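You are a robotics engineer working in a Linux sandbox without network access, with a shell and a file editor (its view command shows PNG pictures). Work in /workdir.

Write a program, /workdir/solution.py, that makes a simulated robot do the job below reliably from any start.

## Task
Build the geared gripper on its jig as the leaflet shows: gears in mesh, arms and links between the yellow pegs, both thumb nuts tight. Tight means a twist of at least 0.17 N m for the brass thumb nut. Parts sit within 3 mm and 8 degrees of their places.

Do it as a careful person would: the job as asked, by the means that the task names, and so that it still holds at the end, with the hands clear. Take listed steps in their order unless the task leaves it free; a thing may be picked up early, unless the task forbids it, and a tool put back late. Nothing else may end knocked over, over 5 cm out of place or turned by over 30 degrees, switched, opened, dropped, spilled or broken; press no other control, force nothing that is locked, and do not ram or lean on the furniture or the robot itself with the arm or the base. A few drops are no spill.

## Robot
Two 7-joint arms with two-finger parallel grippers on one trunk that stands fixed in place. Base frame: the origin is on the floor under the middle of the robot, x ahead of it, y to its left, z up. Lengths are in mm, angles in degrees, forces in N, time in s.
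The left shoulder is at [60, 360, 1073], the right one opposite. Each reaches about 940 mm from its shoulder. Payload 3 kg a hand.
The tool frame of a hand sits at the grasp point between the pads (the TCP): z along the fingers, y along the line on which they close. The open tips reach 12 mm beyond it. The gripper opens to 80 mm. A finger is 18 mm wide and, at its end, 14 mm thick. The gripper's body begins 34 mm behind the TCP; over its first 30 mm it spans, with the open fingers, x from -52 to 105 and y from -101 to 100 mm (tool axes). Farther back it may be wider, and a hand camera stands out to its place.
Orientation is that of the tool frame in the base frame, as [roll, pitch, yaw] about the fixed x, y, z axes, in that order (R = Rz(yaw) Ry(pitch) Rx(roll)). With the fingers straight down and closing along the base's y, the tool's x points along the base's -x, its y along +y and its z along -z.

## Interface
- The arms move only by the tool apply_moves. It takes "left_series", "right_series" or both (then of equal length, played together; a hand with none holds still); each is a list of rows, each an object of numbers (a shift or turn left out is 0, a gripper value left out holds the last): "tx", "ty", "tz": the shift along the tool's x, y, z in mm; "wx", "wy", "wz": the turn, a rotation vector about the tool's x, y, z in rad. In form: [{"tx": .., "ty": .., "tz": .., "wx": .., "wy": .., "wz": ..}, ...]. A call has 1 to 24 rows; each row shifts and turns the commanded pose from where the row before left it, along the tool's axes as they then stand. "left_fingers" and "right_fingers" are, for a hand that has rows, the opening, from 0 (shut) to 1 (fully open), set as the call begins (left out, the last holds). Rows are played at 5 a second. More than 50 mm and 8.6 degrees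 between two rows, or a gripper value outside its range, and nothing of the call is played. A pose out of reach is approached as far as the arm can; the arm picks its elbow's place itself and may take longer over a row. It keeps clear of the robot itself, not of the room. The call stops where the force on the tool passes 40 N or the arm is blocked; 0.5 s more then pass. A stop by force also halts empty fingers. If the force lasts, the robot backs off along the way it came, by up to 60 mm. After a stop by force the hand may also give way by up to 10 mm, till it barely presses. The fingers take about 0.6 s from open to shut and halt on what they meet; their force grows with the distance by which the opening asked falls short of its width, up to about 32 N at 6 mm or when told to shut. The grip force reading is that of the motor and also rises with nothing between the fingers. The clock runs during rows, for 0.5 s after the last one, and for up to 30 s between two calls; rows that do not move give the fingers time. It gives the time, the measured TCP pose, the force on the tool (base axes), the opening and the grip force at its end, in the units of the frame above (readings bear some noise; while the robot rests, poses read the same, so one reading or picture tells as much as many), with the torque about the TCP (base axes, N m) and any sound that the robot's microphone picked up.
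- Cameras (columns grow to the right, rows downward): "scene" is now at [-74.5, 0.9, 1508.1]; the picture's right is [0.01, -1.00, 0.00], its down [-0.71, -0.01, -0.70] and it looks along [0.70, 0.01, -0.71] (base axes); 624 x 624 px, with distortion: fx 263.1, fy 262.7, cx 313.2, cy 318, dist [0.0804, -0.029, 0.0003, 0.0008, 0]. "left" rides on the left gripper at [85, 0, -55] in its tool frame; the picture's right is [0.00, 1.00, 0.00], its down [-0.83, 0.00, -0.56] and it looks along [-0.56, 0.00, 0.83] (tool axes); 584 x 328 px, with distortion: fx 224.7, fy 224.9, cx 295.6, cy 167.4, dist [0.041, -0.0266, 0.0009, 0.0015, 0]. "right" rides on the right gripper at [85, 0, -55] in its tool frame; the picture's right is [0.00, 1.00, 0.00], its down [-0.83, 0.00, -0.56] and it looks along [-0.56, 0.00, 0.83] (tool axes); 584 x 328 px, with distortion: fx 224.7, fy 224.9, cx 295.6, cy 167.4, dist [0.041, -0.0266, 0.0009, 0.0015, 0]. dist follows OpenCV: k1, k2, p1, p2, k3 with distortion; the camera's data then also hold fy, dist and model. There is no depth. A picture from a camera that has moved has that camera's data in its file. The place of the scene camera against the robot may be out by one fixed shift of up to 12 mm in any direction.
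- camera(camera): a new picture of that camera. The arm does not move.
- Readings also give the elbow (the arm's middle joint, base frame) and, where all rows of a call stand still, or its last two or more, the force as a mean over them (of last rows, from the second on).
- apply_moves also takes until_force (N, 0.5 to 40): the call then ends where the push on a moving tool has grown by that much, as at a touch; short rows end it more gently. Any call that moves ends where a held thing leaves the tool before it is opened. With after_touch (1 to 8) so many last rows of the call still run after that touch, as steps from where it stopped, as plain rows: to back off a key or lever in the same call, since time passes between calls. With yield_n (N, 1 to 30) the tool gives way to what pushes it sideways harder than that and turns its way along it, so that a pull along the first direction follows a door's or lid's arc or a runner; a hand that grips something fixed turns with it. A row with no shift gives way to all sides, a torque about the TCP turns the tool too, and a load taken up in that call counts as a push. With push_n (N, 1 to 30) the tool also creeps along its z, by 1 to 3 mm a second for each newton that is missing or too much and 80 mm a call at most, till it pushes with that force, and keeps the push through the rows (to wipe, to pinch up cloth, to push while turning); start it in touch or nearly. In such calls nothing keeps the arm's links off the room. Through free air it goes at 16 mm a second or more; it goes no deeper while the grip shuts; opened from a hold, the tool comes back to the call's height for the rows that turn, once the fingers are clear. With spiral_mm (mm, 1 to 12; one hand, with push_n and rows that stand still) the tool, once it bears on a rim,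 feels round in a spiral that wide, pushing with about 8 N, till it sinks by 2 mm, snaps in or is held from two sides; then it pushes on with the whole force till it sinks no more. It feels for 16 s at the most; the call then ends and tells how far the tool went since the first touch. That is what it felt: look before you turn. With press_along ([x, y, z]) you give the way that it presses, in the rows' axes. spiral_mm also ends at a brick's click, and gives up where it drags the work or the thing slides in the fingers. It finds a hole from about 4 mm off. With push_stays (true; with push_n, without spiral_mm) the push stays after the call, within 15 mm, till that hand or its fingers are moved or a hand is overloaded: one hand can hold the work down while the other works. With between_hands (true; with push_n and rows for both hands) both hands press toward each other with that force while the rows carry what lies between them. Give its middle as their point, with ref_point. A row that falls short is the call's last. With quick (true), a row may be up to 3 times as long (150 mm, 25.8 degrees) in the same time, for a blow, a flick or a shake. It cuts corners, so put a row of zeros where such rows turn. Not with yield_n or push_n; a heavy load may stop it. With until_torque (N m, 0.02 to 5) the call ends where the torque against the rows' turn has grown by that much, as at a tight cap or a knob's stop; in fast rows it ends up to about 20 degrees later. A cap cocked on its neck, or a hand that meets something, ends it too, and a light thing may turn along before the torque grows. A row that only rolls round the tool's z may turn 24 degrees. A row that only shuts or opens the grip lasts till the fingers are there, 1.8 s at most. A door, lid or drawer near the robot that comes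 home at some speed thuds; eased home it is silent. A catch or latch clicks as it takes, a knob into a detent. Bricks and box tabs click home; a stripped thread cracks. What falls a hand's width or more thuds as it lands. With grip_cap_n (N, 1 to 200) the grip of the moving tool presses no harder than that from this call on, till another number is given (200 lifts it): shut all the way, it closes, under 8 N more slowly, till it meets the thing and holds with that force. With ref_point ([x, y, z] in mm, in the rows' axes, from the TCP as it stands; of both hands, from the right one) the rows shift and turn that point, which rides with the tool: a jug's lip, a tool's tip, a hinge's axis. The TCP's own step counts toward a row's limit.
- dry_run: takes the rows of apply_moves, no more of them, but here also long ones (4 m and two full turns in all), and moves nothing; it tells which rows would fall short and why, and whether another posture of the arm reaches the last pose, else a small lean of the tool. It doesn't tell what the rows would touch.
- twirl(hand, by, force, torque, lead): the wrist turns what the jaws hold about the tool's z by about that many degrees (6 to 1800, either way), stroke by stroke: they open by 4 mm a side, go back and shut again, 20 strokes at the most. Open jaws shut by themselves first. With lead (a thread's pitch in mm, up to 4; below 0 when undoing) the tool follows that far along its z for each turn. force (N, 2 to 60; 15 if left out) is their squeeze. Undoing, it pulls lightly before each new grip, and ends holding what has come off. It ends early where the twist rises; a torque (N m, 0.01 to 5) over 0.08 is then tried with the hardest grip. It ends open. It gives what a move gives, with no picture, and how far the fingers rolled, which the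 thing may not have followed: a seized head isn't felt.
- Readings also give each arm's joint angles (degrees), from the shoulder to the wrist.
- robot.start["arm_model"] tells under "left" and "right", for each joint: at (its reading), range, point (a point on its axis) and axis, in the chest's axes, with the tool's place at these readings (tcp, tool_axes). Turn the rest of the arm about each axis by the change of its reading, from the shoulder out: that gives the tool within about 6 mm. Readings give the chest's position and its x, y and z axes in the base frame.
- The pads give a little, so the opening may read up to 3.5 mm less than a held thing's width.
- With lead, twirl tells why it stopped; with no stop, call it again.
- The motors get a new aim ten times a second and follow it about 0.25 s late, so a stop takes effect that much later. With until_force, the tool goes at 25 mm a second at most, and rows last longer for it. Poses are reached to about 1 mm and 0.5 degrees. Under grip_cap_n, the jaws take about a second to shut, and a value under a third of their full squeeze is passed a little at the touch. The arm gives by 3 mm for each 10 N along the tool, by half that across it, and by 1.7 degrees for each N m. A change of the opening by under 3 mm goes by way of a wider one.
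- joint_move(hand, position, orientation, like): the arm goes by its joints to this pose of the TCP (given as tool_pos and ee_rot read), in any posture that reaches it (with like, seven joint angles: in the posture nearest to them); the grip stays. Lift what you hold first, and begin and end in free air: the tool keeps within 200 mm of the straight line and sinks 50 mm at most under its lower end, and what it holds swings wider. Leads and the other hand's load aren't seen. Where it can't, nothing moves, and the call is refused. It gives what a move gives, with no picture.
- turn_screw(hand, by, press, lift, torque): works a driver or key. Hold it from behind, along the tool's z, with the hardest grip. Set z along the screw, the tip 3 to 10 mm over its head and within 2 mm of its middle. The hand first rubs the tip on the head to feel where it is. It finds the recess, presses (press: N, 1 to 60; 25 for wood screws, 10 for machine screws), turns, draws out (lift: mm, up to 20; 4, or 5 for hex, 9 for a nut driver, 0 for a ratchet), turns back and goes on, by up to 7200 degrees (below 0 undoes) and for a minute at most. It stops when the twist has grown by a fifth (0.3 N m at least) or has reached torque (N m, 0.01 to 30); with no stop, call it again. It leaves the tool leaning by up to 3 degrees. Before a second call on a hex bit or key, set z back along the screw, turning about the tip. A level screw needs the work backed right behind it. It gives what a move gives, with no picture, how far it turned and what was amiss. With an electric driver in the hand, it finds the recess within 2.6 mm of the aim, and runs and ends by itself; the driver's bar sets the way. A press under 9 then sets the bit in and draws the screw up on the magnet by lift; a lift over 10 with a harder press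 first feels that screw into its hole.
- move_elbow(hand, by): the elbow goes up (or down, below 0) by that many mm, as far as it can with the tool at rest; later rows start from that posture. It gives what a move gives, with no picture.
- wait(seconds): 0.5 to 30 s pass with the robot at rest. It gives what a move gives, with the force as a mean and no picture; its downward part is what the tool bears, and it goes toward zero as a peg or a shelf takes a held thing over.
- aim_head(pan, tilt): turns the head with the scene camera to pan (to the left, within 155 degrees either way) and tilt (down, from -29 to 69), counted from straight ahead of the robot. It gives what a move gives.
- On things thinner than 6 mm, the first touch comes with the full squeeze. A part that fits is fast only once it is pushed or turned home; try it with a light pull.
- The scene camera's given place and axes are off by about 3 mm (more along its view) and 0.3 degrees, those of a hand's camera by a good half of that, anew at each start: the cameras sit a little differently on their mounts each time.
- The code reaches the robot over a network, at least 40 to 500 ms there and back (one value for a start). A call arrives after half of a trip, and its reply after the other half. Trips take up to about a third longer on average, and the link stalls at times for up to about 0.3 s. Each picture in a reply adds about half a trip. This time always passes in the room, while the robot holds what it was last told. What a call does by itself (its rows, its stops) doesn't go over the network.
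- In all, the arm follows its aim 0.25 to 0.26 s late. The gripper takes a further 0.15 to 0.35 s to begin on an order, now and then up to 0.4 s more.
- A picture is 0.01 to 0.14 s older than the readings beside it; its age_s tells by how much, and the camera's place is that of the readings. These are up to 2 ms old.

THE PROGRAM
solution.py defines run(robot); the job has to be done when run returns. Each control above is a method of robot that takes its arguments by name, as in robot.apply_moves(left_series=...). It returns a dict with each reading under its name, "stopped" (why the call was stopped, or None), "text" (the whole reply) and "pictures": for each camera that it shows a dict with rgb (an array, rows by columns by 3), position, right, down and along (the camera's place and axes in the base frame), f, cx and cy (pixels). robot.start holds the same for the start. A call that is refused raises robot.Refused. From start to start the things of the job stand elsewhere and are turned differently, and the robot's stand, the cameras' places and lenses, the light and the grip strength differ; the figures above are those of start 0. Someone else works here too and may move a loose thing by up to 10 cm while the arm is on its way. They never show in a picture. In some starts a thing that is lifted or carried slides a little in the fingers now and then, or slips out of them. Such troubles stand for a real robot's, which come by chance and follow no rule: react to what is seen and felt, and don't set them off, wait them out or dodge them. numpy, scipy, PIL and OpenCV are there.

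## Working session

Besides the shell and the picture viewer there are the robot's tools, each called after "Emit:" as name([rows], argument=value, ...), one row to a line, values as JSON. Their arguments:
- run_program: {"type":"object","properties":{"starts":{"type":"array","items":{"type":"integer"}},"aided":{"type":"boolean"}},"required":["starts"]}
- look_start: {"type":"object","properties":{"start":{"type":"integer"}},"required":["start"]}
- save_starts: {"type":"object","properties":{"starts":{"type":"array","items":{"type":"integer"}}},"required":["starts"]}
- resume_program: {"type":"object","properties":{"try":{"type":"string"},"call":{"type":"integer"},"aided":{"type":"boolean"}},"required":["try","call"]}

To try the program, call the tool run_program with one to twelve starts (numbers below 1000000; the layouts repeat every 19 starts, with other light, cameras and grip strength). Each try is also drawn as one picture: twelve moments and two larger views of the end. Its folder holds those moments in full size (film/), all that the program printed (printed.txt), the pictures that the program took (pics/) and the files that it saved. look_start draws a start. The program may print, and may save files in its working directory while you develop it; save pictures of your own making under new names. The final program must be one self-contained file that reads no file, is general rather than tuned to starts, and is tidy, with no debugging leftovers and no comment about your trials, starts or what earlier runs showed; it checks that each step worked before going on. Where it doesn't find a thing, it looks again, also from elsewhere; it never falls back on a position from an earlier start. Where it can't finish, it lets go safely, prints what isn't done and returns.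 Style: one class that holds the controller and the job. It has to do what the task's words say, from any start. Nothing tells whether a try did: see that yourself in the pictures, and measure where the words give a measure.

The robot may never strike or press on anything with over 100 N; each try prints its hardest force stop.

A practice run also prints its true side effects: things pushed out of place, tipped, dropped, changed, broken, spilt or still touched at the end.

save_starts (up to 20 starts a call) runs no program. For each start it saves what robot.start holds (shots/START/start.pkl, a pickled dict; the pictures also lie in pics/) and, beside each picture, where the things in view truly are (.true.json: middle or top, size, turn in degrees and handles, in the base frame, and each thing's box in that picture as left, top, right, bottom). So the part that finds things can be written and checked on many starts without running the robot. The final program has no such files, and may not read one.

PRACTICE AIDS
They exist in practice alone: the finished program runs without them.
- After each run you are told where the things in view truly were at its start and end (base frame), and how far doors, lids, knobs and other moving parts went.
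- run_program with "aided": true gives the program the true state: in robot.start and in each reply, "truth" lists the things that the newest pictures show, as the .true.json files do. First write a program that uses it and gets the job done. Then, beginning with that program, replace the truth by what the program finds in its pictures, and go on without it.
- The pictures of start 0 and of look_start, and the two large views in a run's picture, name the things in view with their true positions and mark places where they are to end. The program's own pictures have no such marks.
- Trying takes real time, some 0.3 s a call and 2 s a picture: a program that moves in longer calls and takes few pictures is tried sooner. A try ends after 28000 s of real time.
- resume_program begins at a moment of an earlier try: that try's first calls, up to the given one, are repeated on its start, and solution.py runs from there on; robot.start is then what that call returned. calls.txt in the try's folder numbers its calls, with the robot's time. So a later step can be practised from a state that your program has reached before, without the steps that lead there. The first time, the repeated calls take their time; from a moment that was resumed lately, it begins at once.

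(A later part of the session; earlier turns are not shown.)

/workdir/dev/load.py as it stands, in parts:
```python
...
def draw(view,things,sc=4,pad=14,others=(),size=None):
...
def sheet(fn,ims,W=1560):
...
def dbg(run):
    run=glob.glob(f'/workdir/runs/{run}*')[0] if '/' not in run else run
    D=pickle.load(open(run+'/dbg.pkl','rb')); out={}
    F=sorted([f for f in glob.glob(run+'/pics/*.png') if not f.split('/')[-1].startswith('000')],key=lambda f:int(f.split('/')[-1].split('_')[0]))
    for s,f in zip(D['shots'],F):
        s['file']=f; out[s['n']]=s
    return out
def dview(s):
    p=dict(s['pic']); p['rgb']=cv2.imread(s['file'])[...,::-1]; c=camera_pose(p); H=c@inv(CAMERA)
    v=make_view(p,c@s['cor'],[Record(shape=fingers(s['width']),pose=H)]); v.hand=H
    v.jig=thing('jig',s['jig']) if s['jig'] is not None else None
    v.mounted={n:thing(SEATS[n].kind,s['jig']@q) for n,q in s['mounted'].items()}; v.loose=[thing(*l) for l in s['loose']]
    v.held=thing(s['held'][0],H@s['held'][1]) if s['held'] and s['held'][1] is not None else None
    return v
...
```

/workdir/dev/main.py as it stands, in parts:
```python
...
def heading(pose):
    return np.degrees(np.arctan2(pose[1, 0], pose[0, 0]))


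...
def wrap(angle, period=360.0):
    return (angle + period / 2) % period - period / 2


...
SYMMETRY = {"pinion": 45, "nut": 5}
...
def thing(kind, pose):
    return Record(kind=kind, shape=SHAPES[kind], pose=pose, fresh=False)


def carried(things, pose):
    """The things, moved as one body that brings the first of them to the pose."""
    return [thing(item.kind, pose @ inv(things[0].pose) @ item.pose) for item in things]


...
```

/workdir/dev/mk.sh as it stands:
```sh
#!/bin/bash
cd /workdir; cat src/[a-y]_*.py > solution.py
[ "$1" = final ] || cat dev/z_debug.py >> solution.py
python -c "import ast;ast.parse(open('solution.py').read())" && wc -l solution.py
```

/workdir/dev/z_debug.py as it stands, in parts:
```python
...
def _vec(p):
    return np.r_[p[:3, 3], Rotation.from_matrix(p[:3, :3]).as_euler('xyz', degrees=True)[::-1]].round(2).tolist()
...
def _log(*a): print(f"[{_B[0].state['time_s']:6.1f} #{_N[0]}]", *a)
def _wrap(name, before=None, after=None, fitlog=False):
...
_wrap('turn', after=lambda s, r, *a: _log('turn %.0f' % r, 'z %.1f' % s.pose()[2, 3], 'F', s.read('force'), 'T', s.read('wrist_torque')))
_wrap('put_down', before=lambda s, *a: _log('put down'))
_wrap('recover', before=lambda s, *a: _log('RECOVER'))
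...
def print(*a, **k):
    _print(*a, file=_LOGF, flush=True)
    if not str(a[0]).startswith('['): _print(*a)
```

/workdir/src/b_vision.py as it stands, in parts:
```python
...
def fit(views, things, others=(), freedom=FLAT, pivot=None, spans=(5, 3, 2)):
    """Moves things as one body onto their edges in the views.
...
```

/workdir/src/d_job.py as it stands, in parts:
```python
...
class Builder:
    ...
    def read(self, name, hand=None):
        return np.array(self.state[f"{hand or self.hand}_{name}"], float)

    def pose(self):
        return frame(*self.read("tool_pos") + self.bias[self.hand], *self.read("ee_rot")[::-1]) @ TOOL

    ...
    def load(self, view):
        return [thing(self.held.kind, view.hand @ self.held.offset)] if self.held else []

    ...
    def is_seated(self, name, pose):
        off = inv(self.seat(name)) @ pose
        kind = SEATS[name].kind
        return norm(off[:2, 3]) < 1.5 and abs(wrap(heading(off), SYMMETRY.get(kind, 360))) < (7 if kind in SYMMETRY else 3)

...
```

```bash
cd /workdir && grep -v "scan \|locate_jig" runs/012_start0/log.txt | cut -c1-220 | sed -n 4,400p
```

```text
[  79.7 #46] cal right [-0.15, 1.36, 1.52, 0.13, 0.43, -0.17] jig [681.54, -60.28, 758.1, 0.07, 0.0, 0.0]
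[ 103.5 #61] plan left gear arm gear arm right grasp [33.0, 0.0, 14.5, 0.0, 0.0, 0.0] at [622.24, 90.13, 754.8, 166.39, 0.0, 0.0] cost 1.0 open 25.2 direct
[ 111.2 #64] plan left gear arm gear arm right grasp [33.0, 0.0, 14.5, 0.0, 0.0, 0.0] at [622.62, 89.49, 754.8, 166.42, 0.0, 0.0] cost 0.0 open 25.2 direct
[ 127.9 #74]    fit measure_hold gear arm q 0.92 [-0.07, -0.0, 0.0, -0.4, 0.0, 0.0]
[ 127.9 #74]    fit measure_hold gear arm q 0.92 [0.41, 0.0, -0.52, -0.0, -0.26, 0.0]
[ 127.9 #74] held gear arm 11.8 [-33.53, -0.02, -14.14, -0.4, -0.29, -0.07] ref [-33.12, -0.02, -14.66, -0.4, -0.55, -0.07]
[ 134.8 #77]    fit check_hold gear arm q 0.73 [-0.06, -0.0, -0.03, 0.0, 0.25, -0.0]
[ 134.8 #77] hold same [-33.53, -0.02, -14.14, -0.4, -0.29, -0.07] [([694.0, -31.0, 803.0], 38.0, 0), ([631.0, 201.0, 750.0], -16.0, 0)]
[ 146.6 #85] over left gear arm err [ 0.29 -0.51] lift 3.3 open 19.2
[ 149.6 #86] release [708.45, -19.57, 775.57, 37.9, 0.4, 0.3] F [-0.9  0.  -0.1] w 11.7
[ 154.5 #90]    fit verify gear arm q 0.97 [0.07, -0.04, 0.0, 0.11, 0.0, 0.0]
[ 154.5 #90] verified left gear arm [0.15, -0.25, 0.0, -0.04, 0.0, 0.0]
[ 154.5 #90] plan right gear arm gear arm left grasp [30.92, 0.0, 15.36, 0.0, -10.0, 0.0] at [646.94, 194.26, 755.66, -16.07, -10.0, 0.0] cost 4.8 open 25.2 direct
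[ 166.6 #95] plan right gear arm gear arm left grasp [30.92, 0.0, 15.36, 0.0, -10.0, 0.0] at [646.98, 196.72, 755.66, -15.96, -10.0, 0.0] cost 3.4 open 25.2 direct
[ 182.8 #104]    fit measure_hold gear arm q 0.86 [0.02, -0.07, 0.0, -0.34, 0.0, 0.0]
[ 182.8 #104]    fit measure_hold gear arm q 0.86 [-0.48, -0.0, 0.4, -0.0, 0.1, -0.0]
[ 182.8 #104] held gear arm 12.0 [-32.75, -0.06, -9.38, -0.34, 10.02, 0.02] ref [-33.15, -0.06, -8.91, -0.34, 10.12, 0.02]
[ 189.3 #107]    fit check_hold gear arm q 0.78 [0.13, 0.0, -0.2, -0.0, 0.06, -0.0]
[ 189.3 #107] hold same [-32.75, -0.06, -9.38, -0.34, 10.02, 0.02] [([694.0, -31.0, 768.0], 38.0, 0), ([694.0, -89.0, 802.0], -37.0, 0)]
[ 196.1 #112] over right gear arm err [-0.24 -0.18] lift 1.8 open 19.2
[ 199.7 #113] release [707.0, -98.07, 774.9, -36.7, -10.1, -0.1] F [-0.3 -0.5  0. ] w 11.9
[ 204.5 #117]    fit verify gear arm q 0.95 [0.06, -0.08, 0.0, 0.12, 0.0, 0.0]
[ 204.5 #117]    fit verify gear arm q 0.94 [-0.27, -0.04, 0.0, 0.29, 0.0, 0.0]
[ 204.5 #117] verified right gear arm [0.13, -0.47, 0.0, 0.3, 0.0, 0.0]
[ 204.5 #117] plan pinion pinion right grasp [0.0, 0.0, 25.0, 22.5, 0.0, 0.0] at [617.72, -294.25, 765.3, -93.38, 0.0, 0.0] cost 1.5 open 23.1 direct
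[ 217.1 #122] plan pinion pinion right grasp [0.0, 0.0, 25.0, 22.5, 0.0, 0.0] at [617.19, -293.96, 765.3, -93.09, 0.0, 0.0] cost 0.0 open 23.1 direct
[ 228.2 #129]    fit measure_hold pinion q 0.44 [0.44, 0.08, 0.0, 0.0, 0.0, 0.0]
[ 228.2 #129]    fit measure_hold pinion q 0.56 [0.81, 0.33, -0.81, -0.0, -0.57, 0.23]
[ 228.2 #129] held pinion 10.7 [0.33, -0.05, -24.92, -22.5, 0.11, 0.05] ref [1.2, -0.05, -25.73, -22.5, -0.46, 0.29]
[ 234.6 #132]    fit check_hold pinion q 0.68 [-0.08, -0.03, -0.56, -0.01, 1.53, -0.63]
[ 234.6 #132] hold same [0.33, -0.05, -24.92, -22.5, 0.11, 0.05] [([649.0, -79.0, 803.0], 135.0, 0)]
[ 243.6 #138] over pinion err [-0.17  0.27] lift 0.0 open 19.1
[ 246.5 #139] release [648.05, -80.67, 783.47, 22.8, -0.1, -0.3] F [ 0.7  0.6 -0.1] w 10.7
[ 251.1 #143]    fit verify gear arm q 0.99 [0.29, -0.05, 0.0, -0.03, 0.0, 0.0]
[ 251.1 #143]    fit verify gear arm q 0.89 [0.05, 0.19, 0.0, 0.05, 0.0, 0.0]
[ 251.1 #143]    fit verify pinion q 0.85 [-0.62, -0.17, 0.0, 0.73, 0.0, 0.0]
[ 251.1 #143] verified pinion [-0.25, -0.29, 0.0, 0.57, 0.0, 0.0]
[ 251.1 #143] plan left link link right grasp [44.0, 0.0, 14.5, 0.0, 0.0, 0.0] at [629.23, -191.34, 754.8, -20.3, 0.0, 0.0] cost 2.0 open 25.4 direct
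[ 255.7 #146] plan left link link right grasp [44.0, 0.0, 14.5, 0.0, 0.0, 0.0] at [629.27, -191.07, 754.8, -20.32, 0.0, 0.0] cost 1.0 open 25.4 direct
[ 272.2 #156]    fit measure_hold link q 0.83 [-0.37, 0.2, 0.0, -0.45, 0.0, 0.0]
[ 272.2 #156]    fit measure_hold link q 0.79 [0.52, 0.0, -0.59, -0.0, -1.12, 0.01]
[ 272.2 #156] held link 12.0 [-43.67, 0.19, -13.99, -0.45, 0.25, -0.02] ref [-43.16, 0.19, -14.58, -0.45, -0.86, -0.02]
[ 277.4 #159]    fit check_hold link q 0.66 [0.34, 0.0, -0.93, -0.0, -0.69, 0.01]
[ 277.4 #159] hold same [-43.67, 0.19, -13.99, -0.45, 0.25, -0.02] [([734.0, -36.0, 803.0], 38.0, 1), ([609.0, -244.0, 750.0], -12.0, 0)]
[ 284.9 #164] over left link err [0.09 0.22] lift 3.1 open 21.4
[ 288.0 #165] release [750.25, -24.27, 776.77, 38.6, -0.1, 0.2] F [-0.6 -0.1 -0.4] w 11.9
[ 292.6 #169]    fit verify gear arm q 0.94 [-0.07, -0.02, 0.0, -0.18, 0.0, 0.0]
[ 292.6 #169]    fit verify gear arm q 1.00 [-0.17, 0.23, 0.0, -0.02, 0.0, 0.0]
[ 292.6 #169]    fit verify pinion q 0.00 [0.0, 0.0, 0.0, 0.0, 0.0, 0.0]
[ 292.6 #169]    fit verify link q 0.97 [0.08, -0.18, 0.0, 0.29, 0.0, 0.0]
[ 292.6 #169] verified left link [0.21, -0.64, 0.0, 0.33, 0.0, 0.0]
[ 292.6 #169] plan right link link right grasp [44.0, 0.0, 14.5, 0.0, 0.0, 0.0] at [630.35, -249.26, 754.8, -12.54, 0.0, 0.0] cost 2.0 open 25.4 direct
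[ 296.4 #171] plan right link link right grasp [44.0, 0.0, 14.5, 0.0, 0.0, 0.0] at [630.21, -249.55, 754.8, -12.32, 0.0, 0.0] cost 1.0 open 25.4 direct
[ 312.5 #181]    fit measure_hold link q 0.84 [-0.14, -0.23, 0.0, -0.01, 0.0, 0.0]
[ 312.5 #181]    fit measure_hold link q 0.82 [0.51, -0.0, -0.71, 0.01, -0.86, 0.0]
[ 312.5 #181] held link 11.8 [-44.08, -0.13, -14.69, -0.01, 0.12, 0.38] ref [-43.57, -0.13, -15.4, -0.01, -0.74, 0.38]
[ 317.6 #184]    fit check_hold link q 0.64 [-0.2, -0.0, -0.48, -0.01, 1.56, -0.0]
[ 317.6 #184] hold same [-44.08, -0.13, -14.69, -0.01, 0.12, 0.38] [([734.0, -37.0, 768.0], 38.0, 0), ([734.0, -82.0, 804.0], -36.0, 0)]
[ 324.6 #189] over right link err [0.1  0.13] lift 2.5 open 21.4
[ 327.9 #190] release [750.95, -95.07, 775.17, -36.4, -0.3, -0.3] F [ 0.4  0.  -0.2] w 11.8
[ 332.4 #194]    fit verify gear arm q 0.91 [-0.03, -0.04, 0.0, 0.11, 0.0, 0.0]
[ 332.4 #194]    fit verify gear arm q 0.98 [0.07, 0.07, 0.0, -0.1, 0.0, 0.0]
[ 332.4 #194]    fit verify pinion q 0.20 [-0.18, 0.89, 0.0, -4.01, 0.0, 0.0]
[ 332.4 #194]    fit verify link q 0.98 [-0.02, -0.04, 0.0, 0.2, 0.0, 0.0]
[ 332.4 #194]    fit verify link q 0.98 [0.32, 0.04, 0.0, -0.39, 0.0, 0.0]
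[ 332.4 #194] verified right link [0.1, 0.16, 0.0, 0.12, 0.0, 0.0]
[ 332.4 #194] plan left jaw left jaw right grasp [16.88, -5.5, 14.5, -18.05, 0.0, 0.0] at [728.11, -203.0, 754.8, -8.45, 0.0, 0.0] cost 1.0 open 27.2 direct
[ 335.6 #196] plan left jaw left jaw right grasp [16.88, -5.5, 14.5, -18.05, 0.0, 0.0] at [727.8, -202.87, 754.8, -8.6, 0.0, 0.0] cost 0.0 open 27.2 direct
[ 348.1 #203]    fit measure_hold left jaw q 0.85 [-0.17, -0.24, 0.0, 0.46, 0.0, 0.0]
[ 348.1 #203]    fit measure_hold left jaw q 0.85 [0.09, -0.03, -0.11, 0.0, -0.36, -0.12]
[ 348.1 #203] held left jaw 13.3 [-17.68, -0.25, -13.68, 18.51, -0.05, 0.09] ref [-17.59, -0.25, -13.79, 18.51, -0.41, -0.03]
[ 353.1 #206]    fit check_hold left jaw q 0.68 [0.58, -0.2, -0.59, 0.0, -0.33, -0.11]
[ 353.1 #206] hold SLID [-17.07, -0.25, -14.26, 18.51, -0.39, -0.02] [([756.0, -27.0, 804.0], -90.0, 0)]
[ 362.2 #212] over left jaw err [ 0.01 -0.27] lift 0.0 open 27.2
[ 364.8 #213] release [733.35, -18.17, 780.27, -18.0, 0.3, -0.2] F [ 0.2 -0.9  1.5] w 13.3
[ 369.1 #217]    fit verify gear arm q 1.00 [-0.23, 0.05, 0.0, 0.23, 0.0, 0.0]
[ 369.1 #217]    fit verify gear arm q 0.99 [0.04, 0.06, 0.0, -0.08, 0.0, 0.0]
[ 369.1 #217]    fit verify pinion q 0.40 [0.6, -0.73, 0.0, 0.32, 0.0, 0.0]
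[ 369.1 #217]    fit verify link q 0.97 [-0.34, -0.11, 0.0, -0.41, 0.0, 0.0]
[ 369.1 #217]    fit verify link q 0.92 [0.07, 0.1, 0.0, 0.14, 0.0, 0.0]
[ 369.1 #217]    fit verify left jaw q 0.74 [0.71, 0.25, 0.0, -0.85, 0.0, 0.0]
[ 369.1 #217] verified left jaw [0.75, 0.0, 0.0, -0.76, 0.0, 0.0]
[ 369.1 #217] plan right jaw right jaw right grasp [6.58, 2.14, 15.36, -161.95, 10.0, 0.0] at [738.53, -276.89, 755.66, 32.17, 10.0, 0.0] cost 8.3 open 27.2 direct
[ 375.0 #220] plan right jaw right jaw right grasp [6.58, 2.14, 15.36, -161.95, 10.0, 0.0] at [738.57, -277.32, 755.66, 32.78, 10.0, 0.0] cost 7.4 open 27.2 direct
[ 391.6 #229]    fit measure_hold right jaw q 0.80 [0.27, 0.12, 0.0, 0.29, 0.0, 0.0]
[ 391.6 #229]    fit measure_hold right jaw q 0.84 [-0.15, -0.05, -0.02, 0.0, 0.27, -0.09]
[ 391.6 #229] held right jaw 13.2 [9.07, 0.0, -13.91, 161.97, 9.34, -3.17] ref [9.23, 0.0, -13.9, 161.95, 9.61, -3.26]
[ 399.3 #232]    fit check_hold right jaw q 0.60 [-0.21, -0.07, 0.13, 0.0, 0.29, -0.09]
[ 399.3 #232] hold same [9.07, 0.0, -13.91, 161.97, 9.34, -3.17] [([755.0, -93.0, 804.0], -90.0, 0)]
[ 406.3 #237] over right jaw err [0.19 0.19] lift 0.0 open 27.2
[ 409.1 #238] release [724.25, -105.17, 781.67, -161.9, 9.8, 0.0] F [-0.7  0.4  1.9] w 13.2
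[ 414.0 #242]    fit verify gear arm q 0.91 [0.13, -0.17, 0.0, 0.18, 0.0, 0.0]
[ 414.0 #242]    fit verify gear arm q 0.97 [-0.06, -0.1, 0.0, 0.35, 0.0, 0.0]
[ 414.0 #242]    fit verify pinion q 0.52 [0.43, 0.03, 0.0, 1.47, 0.0, 0.0]
[ 414.0 #242]    fit verify link q 1.00 [0.35, 0.22, 0.0, 0.31, 0.0, 0.0]
[ 414.0 #242]    fit verify link q 1.00 [0.15, 0.22, 0.0, -0.6, 0.0, 0.0]
[ 414.0 #242]    fit verify left jaw q 0.78 [-0.32, 0.17, 0.0, -0.14, 0.0, 0.0]
[ 414.0 #242]    fit verify right jaw q 0.92 [-0.85, -0.88, 0.0, -0.59, 0.0, 0.0]
[ 414.0 #242] verified right jaw [0.07, -0.46, 0.0, -0.63, 0.0, 0.0]
[ 414.0 #242] plan cover cover left grasp [-12.08, 0.0, 15.36, 0.0, -10.0, 0.0] at [760.07, 65.66, 755.66, 1.99, -10.0, 0.0] cost 4.8 open 71.2 direct
[ 429.7 #248] plan cover cover left grasp [-12.08, 0.0, 15.36, 0.0, -10.0, 0.0] at [760.01, 66.14, 755.66, 1.66, -10.0, 0.0] cost 3.3 open 71.2 direct
[ 445.7 #258]    fit measure_hold cover q 0.90 [-0.13, -0.2, 0.0, -0.16, 0.0, 0.0]
[ 445.7 #258]    fit measure_hold cover q 0.90 [0.29, -0.0, -0.15, 0.0, -0.11, 0.0]
[ 445.7 #258] held cover 58.0 [8.7, -0.12, -16.55, -0.12, 10.11, 0.25] ref [8.97, -0.12, -16.75, -0.12, 10.0, 0.25]
[ 450.6 #261]    fit check_hold cover q 0.77 [0.06, -0.0, -0.03, 0.0, -0.05, 0.0]
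[ 450.6 #261] hold same [8.7, -0.12, -16.55, -0.12, 10.11, 0.25] [([682.0, -62.0, 805.0], -90.0, 0)]
[ 461.9 #269] over cover err [ 0.56 -0.36] lift 0.0 open 71.2
[ 465.4 #270] release [670.8, -59.57, 782.3, 0.1, -10.0, -0.2] F [-0.1  0.6  0.3] w 58.0
[ 469.7 #274]    fit verify gear arm q 0.91 [0.11, 0.33, 0.0, -0.41, 0.0, 0.0]
[ 469.7 #274]    fit verify gear arm q 0.50 [2.65, 0.01, 0.0, -5.89, 0.0, 0.0]
[ 469.7 #274]    fit verify pinion q 0.60 [0.07, -0.08, 0.0, -3.15, 0.0, 0.0]
[ 469.7 #274]    fit verify link q 0.20 [0.0, -0.7, 0.0, 0.37, 0.0, 0.0]
[ 469.7 #274]    fit verify link q 0.28 [0.01, 0.76, 0.0, -0.57, 0.0, 0.0]
[ 469.7 #274]    fit verify left jaw q 0.90 [0.54, 0.5, 0.0, -0.25, 0.0, 0.0]
[ 469.7 #274]    fit verify right jaw q 0.75 [0.23, -0.65, 0.0, 0.17, 0.0, 0.0]
[ 469.7 #274]    fit verify cover q 0.70 [0.99, -0.17, 0.0, -0.33, 0.0, 0.0]
cover: the cover is not on its seat
not done: cover, front nut, rear nut
[ 476.7 #276] cpu 41.134386449000004
```

View /workdir/runs/012_start0/film.png

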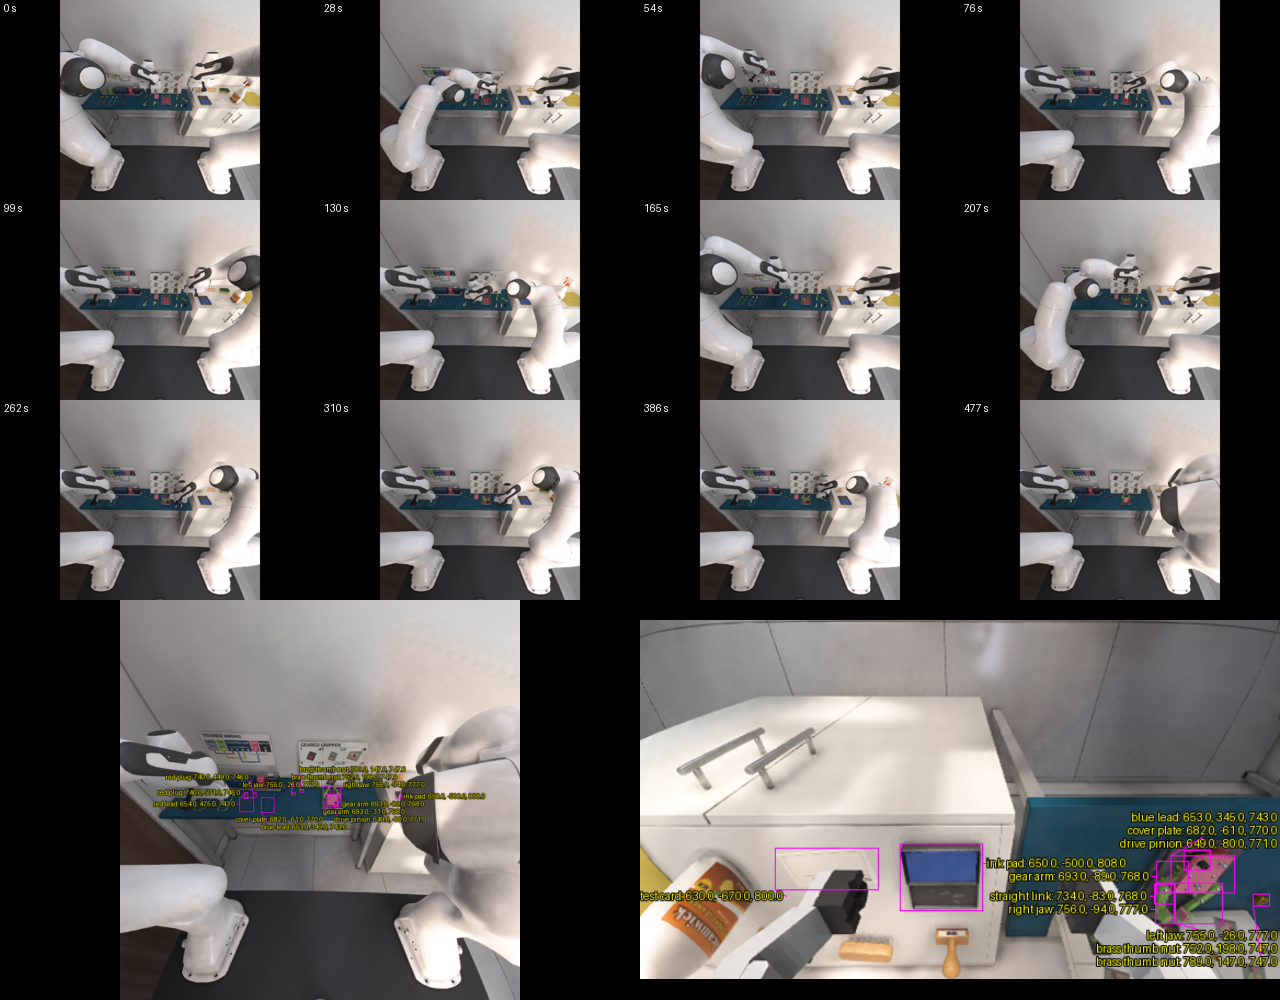

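```bash
cd /workdir/dev && tail -5 ../runs/012_start0/calls.txt | cut -c1-300; grep "locate_jig" ../runs/012_start0/log.txt | tail -4; cat > d4.py <<'E'
from load import *
D=dbg('012_start0')
v=dview(D[274]); A=[v.jig]+list(v.mounted.values())
print(v.jig.pose[:3,3], A[-1].pose[:3,3])
p,q=fit([v],A); print('jig',p[:3,3],heading(p),q); A=carried(A,p)
p,q=fit([v],[A[-1]],A[:-1]); print('cover',p[:3,3],heading(p),q)
p2,q=fit([v],[A[-1]],A[:-1],(30,30,30,30,0,0)); print('cover z free',p2[:3,3],heading(p2),q)
ims=[draw(v,[thing('cover',p)],5,others=A[:-1]),draw(v,A,3)]
sheet('../pics/a.png',ims)
E
python d4.py
```

```text
272 468.1 s apply_moves
273 469.7 s apply_moves
274 470.1 s camera
275 472.6 s apply_moves
276 476.7 s apply_moves
[ 399.3 #232]    fit locate_jig jig q 0.78 [-0.21, -0.46, 0.0, -0.15, 0.0, 0.0]
[ 414.0 #242]    fit locate_jig jig q 0.66 [0.09, 0.12, 0.0, -0.03, 0.0, 0.0]
[ 450.6 #261]    fit locate_jig jig q 0.63 [-0.11, 1.41, 0.0, -0.14, 0.0, 0.0]
[ 469.7 #274]    fit locate_jig jig q 0.69 [0.36, -0.09, 0.0, 0.09, 0.0, 0.0]
[681.39 -59.18 758.1 ] [682.24 -59.74 766.4 ]
jig [681.75 -59.26 758.1 ] 0.26512600337997355 0.6920353982300885
cover [683.6  -59.99 766.4 ] -0.28903693578745393 0.7032967032967034
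cover z free [682.26 -59.93 767.03] -0.1506617210428469 0.8043478260869565
```

View /workdir/pics/a.png

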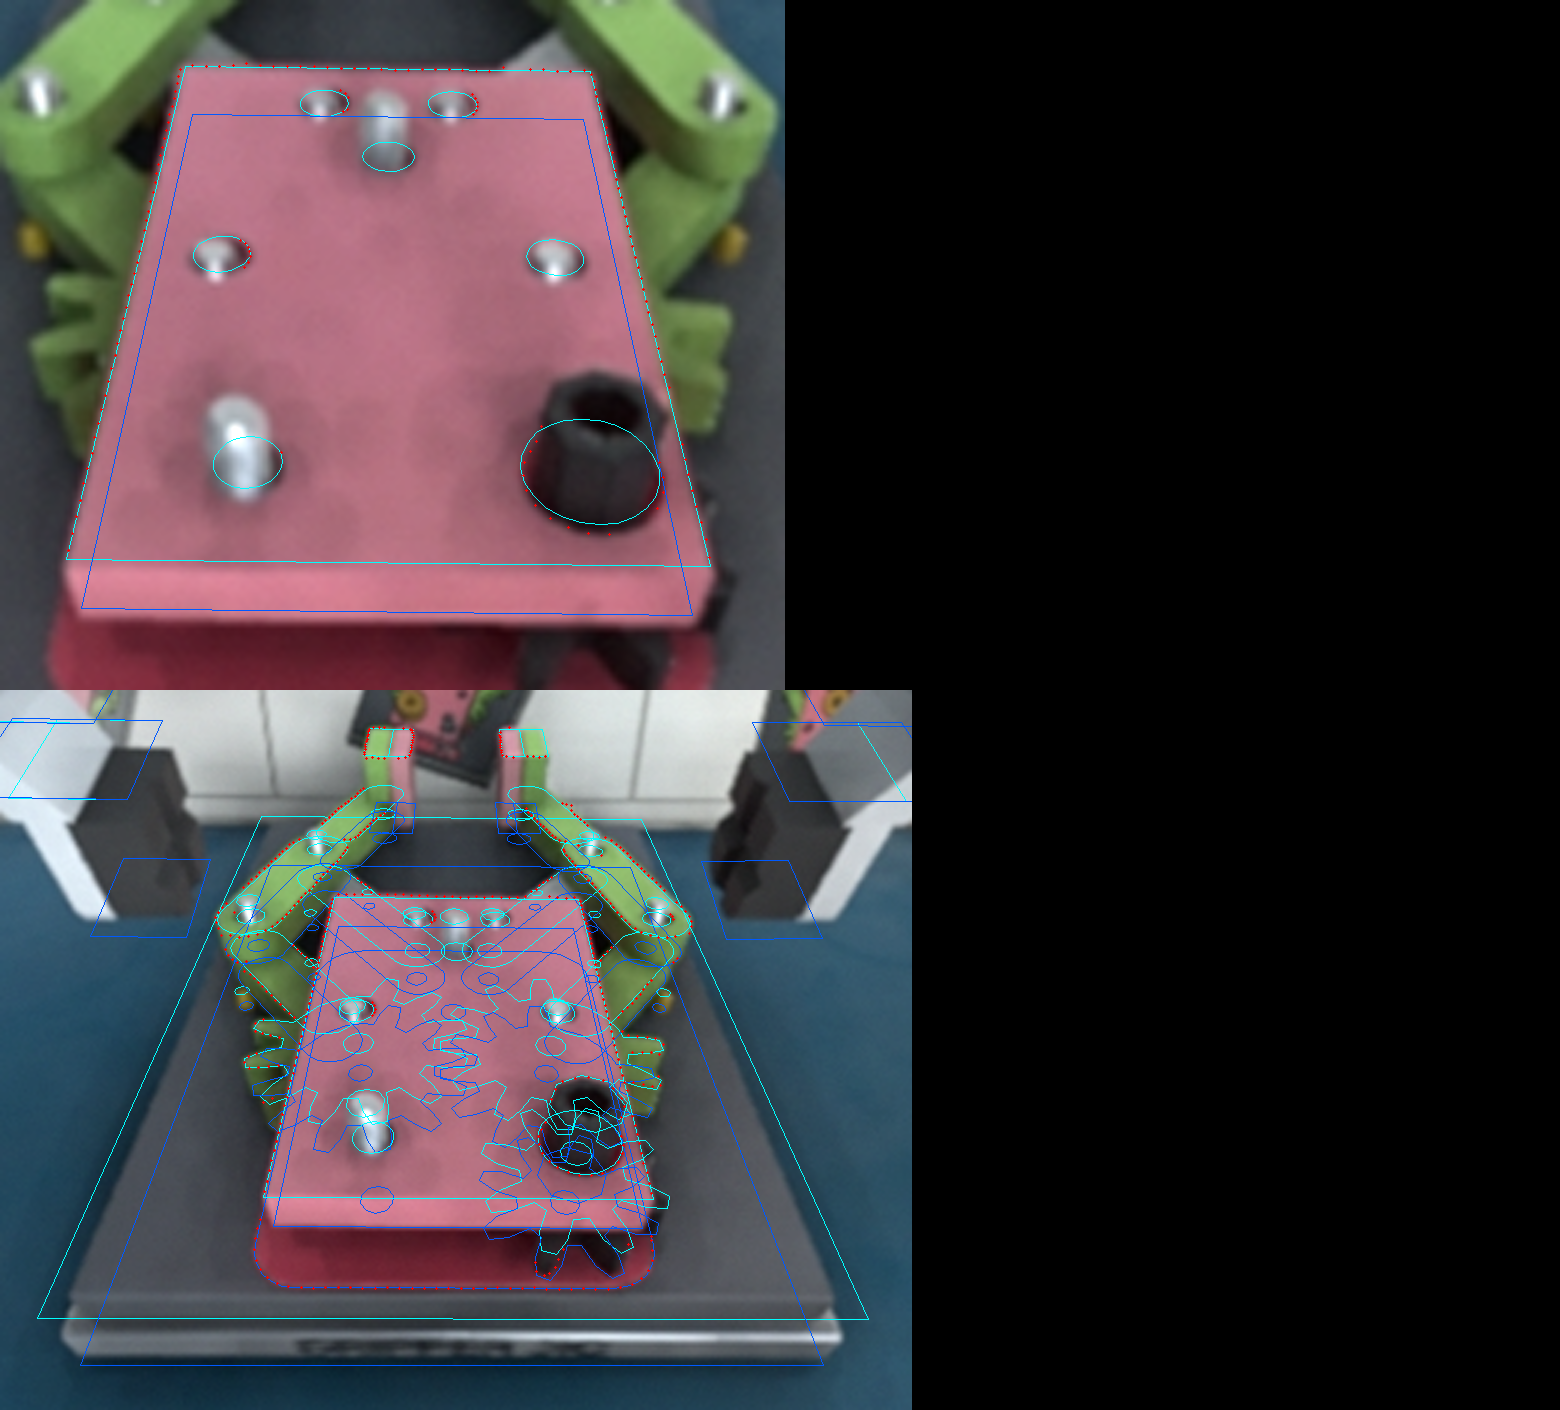

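```bash
cd /workdir && python - <<'E'
s=open('src/d_job.py').read()
def rep(a,b):
    global s
    assert s.count(a)==1,(s.count(a),a)
    s=s.replace(a,b)
rep("return norm(off[:2, 3]) < 1.5 and abs(wrap(heading(off), SYMMETRY.get(kind, 360))) < (7 if kind in SYMMETRY else 3)",
    "return norm(off[:2, 3]) < 2.5 and abs(wrap(heading(off), SYMMETRY.get(kind, 360))) < 7")
open('src/d_job.py','w').write(s)
s=open('dev/z_debug.py').read()
rep("_wrap('put_down',","_wrap('travel', after=lambda s, r, *a, **k: _log('   joints', s.hand, _vec(s.pose())[:4], s.read('joint angles').tolist(), 'elbow', s.read('elbow').round().tolist()))\n_wrap('put_down',")
open('dev/z_debug.py','w').write(s)
E
dev/mk.sh; python - <<'E'
import pickle
s=pickle.load(open('/workdir/shots/0/start.pkl','rb'))
for h in ('left','right'): print([j['range'] for j in s['arm_model'][h]['joints']] if 'joints' in s['arm_model'][h] else s['arm_model'][h])
E
```

```text
1370 solution.py
{'at': [19.56, 13.34, 6.24, 115.04, -1.83, 51.72, 26.77], 'range': [[-164.0, 164.0], [-99.0, 99.0], [-164.0, 164.0], [6.0, 174.0], [-164.0, 164.0], [-33.0, 179.0], [-209.0, 119.0]], 'point': [[60.0, 360.0, 0.0], [60.0, 360.0, 0.0], [128.7, 335.6, 307.5], [200.9, 300.4, 288.6], [516.8, 144.0, 115.4], [516.8, 144.0, 115.4], [595.3, 104.3, 8.4]], 'axis': [[0.0, 0.0, -1.0], [0.3348, 0.9423, 0.0], [-0.2174, 0.0772, -0.973], [0.4326, 0.9012, -0.0251], [-0.7008, 0.3536, 0.6195], [0.4505, 0.8928, 0.0], [0.0, 0.0, 1.0]], 'slides': [False, False, False, False, False, False, False], 'tcp': [595.3, 104.3, -91.6], 'tool_axes': [[-1.0, 0.0, 0.0], [0.0, 1.0, 0.0], [0.0, 0.0, -1.0]]}
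{'at': [0.91, -11.76, 4.5, 135.06, 1.1, 56.66, 4.71], 'range': [[-164.0, 164.0], [-99.0, 99.0], [-164.0, 164.0], [6.0, 174.0], [-164.0, 164.0], [-33.0, 179.0], [-209.0, 119.0]], 'point': [[60.0, -360.0, 0.0], [60.0, -360.0, 0.0], [-4.4, -361.0, 309.4], [76.0, -353.3, 326.1], [440.8, -321.6, 184.0], [440.8, -321.6, 184.0], [528.5, -314.4, 77.0]], 'axis': [[0.0, 0.0, 1.0], [-0.0158, 0.9999, 0.0], [-0.2038, -0.0032, 0.979], [-0.0926, 0.9956, -0.016], [0.8327, 0.0686, -0.5495], [-0.0821, 0.9966, 0.0], [0.0001, 0.0, -1.0]], 'slides': [False, False, False, False, False, False, False], 'tcp': [528.5, -314.4, -23.0], 'tool_axes': [[-1.0, 0.0, -0.0001], [0.0, 1.0, 0.0], [0.0001, 0.0, -1.0]]}
```

Emit:
run_program(starts=[0,2], aided=true)

```text
start 0: the program ran to its end; ended at 1242 s after 712 calls; force stops 0; side effects: none; picture: runs/013_start0/film.png
truly, at the start (base frame, mm): gear arm middle [641.0, 86.0, 750.0], turned 166.0 degrees; straight link middle [609.0, -183.0, 750.0], turned -20.0 degrees; left jaw middle [750.0, -207.0, 751.0], turned -81.0 degrees; gear arm middle [631.0, 201.0, 750.0], turned -16.0 degrees; straight link middle [609.0, -244.0, 750.0], turned -12.0 degrees; right jaw middle [712.0, -296.0, 751.0], turned 105.0 degrees; drive pinion middle [617.0, -294.0, 753.0], turned 19.0 degrees; cover plate middle [771.0, 66.0, 744.0], turned -88.0 degrees; brass thumb nut middle [752.0, 198.0, 747.0], turned -175.0 degrees; brass thumb nut middle [789.0, 147.0, 747.0], turned 169.0 degrees; gripper jig middle [717.0, -60.0, 762.0], turned -90.0 degrees; ink pad middle [650.0, -500.0, 808.0], turned -90.0 degrees; blue lead middle [653.0, 345.0, 743.0]; gripper leaflet middle [888.0, -60.0, 889.0], turned -90.0 degrees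; blue plug middle [742.0, 319.0, 746.0], turned -90.0 degrees; blue plug middle [742.0, 371.0, 746.0], turned -90.0 degrees
truly, at the end (base frame, mm): gear arm middle [694.0, -31.0, 768.0], turned 38.0 degrees; straight link middle [734.0, -37.0, 768.0], turned 37.0 degrees; left jaw middle [755.0, -26.0, 777.0], turned -91.0 degrees; gear arm middle [693.0, -89.0, 768.0], turned -38.0 degrees; straight link middle [733.0, -83.0, 768.0], turned -38.0 degrees; right jaw middle [754.0, -94.0, 777.0], turned -90.0 degrees; drive pinion middle [648.0, -80.0, 771.0], turned 136.0 degrees; cover plate middle [679.0, 7.0, 763.0], turned -34.0 degrees; brass thumb nut middle [752.0, 198.0, 747.0], turned -175.0 degrees; brass thumb nut middle [789.0, 147.0, 747.0], turned 169.0 degrees; ink pad middle [650.0, -500.0, 808.0], turned -90.0 degrees; red lead middle [654.0, 475.0, 743.0]; test card middle [630.0, -670.0, 800.0], turned -85.0 degrees; blue lead middle [653.0, 345.0, 743.0]; red plug middle [740.0, 449.0, 746.0], turned -90.0 degrees; red plug middle [740.0, 501.0, 746.0], turned -90.0 degrees
left link: the left link does not go down
cover: the cover slipped out of the fingers
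cover: no cover is to be seen
cover: no cover is to be seen
cover: no cover is to be seen
cover: no cover is to be seen
cover: no cover is to be seen
not done: cover, front nut, rear nut

start 2: the program ran to its end; ended at 1287 s after 885 calls; force stops 0; side effects: gr base was pushed out of place; picture: runs/013_start2/film.png
truly, at the start (base frame, mm): gear arm middle [589.0, 175.0, 750.0], turned 64.0 degrees; straight link middle [671.0, -126.0, 750.0], turned -179.0 degrees; left jaw middle [724.0, -65.0, 751.0], turned -91.0 degrees; gear arm middle [575.0, 298.0, 750.0], turned -37.0 degrees; straight link middle [584.0, -84.0, 750.0], turned 1.0 degrees; right jaw middle [639.0, -194.0, 751.0], turned -73.0 degrees; drive pinion middle [741.0, -185.0, 753.0], turned 110.0 degrees; cover plate middle [701.0, 171.0, 744.0], turned -89.0 degrees; brass thumb nut middle [707.0, 240.0, 747.0], turned 179.0 degrees; brass thumb nut middle [752.0, 275.0, 747.0], turned 177.0 degrees; ink pad middle [600.0, -400.0, 808.0], turned -90.0 degrees; rubber stamp middle [760.0, -390.0, 839.0], turned -90.0 degrees; blue plug middle [692.0, 419.0, 746.0], turned -90.0 degrees; blue lead middle [603.0, 445.0, 743.0]; blue plug middle [692.0, 471.0, 746.0], turned -90.0 degrees; gripper leaflet middle [838.0, 40.0, 889.0], turned -90.0 degrees
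truly, at the end (base frame, mm): gear arm middle [600.0, 142.0, 768.0], turned 29.0 degrees; straight link middle [631.0, 86.0, 768.0], turned -45.0 degrees; left jaw middle [662.0, 138.0, 777.0], turned -99.0 degrees; gear arm middle [591.0, 86.0, 768.0], turned -46.0 degrees; straight link middle [639.0, 130.0, 768.0], turned 28.0 degrees; right jaw middle [652.0, 72.0, 777.0], turned -97.0 degrees; drive pinion middle [548.0, 102.0, 771.0], turned 80.0 degrees; cover plate middle [582.0, 116.0, 770.0], turned -99.0 degrees; brass thumb nut middle [605.0, 113.0, 782.0], turned -111.0 degrees; brass thumb nut middle [752.0, 275.0, 747.0], turned 177.0 degrees; ink pad middle [600.0, -400.0, 808.0], turned -90.0 degrees; test card middle [580.0, -570.0, 800.0], turned -85.0 degrees; blue lead middle [603.0, 445.0, 743.0]; red lead middle [604.0, 575.0, 743.0]; blue plug middle [692.0, 471.0, 746.0], turned -90.0 degrees; blue plug middle [692.0, 419.0, 746.0], turned -90.0 degrees
left gear arm: the left gear arm does not go down
left gear arm: the left gear arm does not go down
left gear arm: there is no room to mount the left gear arm as it is held
left gear arm: the left gear arm does not go down
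front nut: the front nut does not get tight
not done: front nut, rear nut
```

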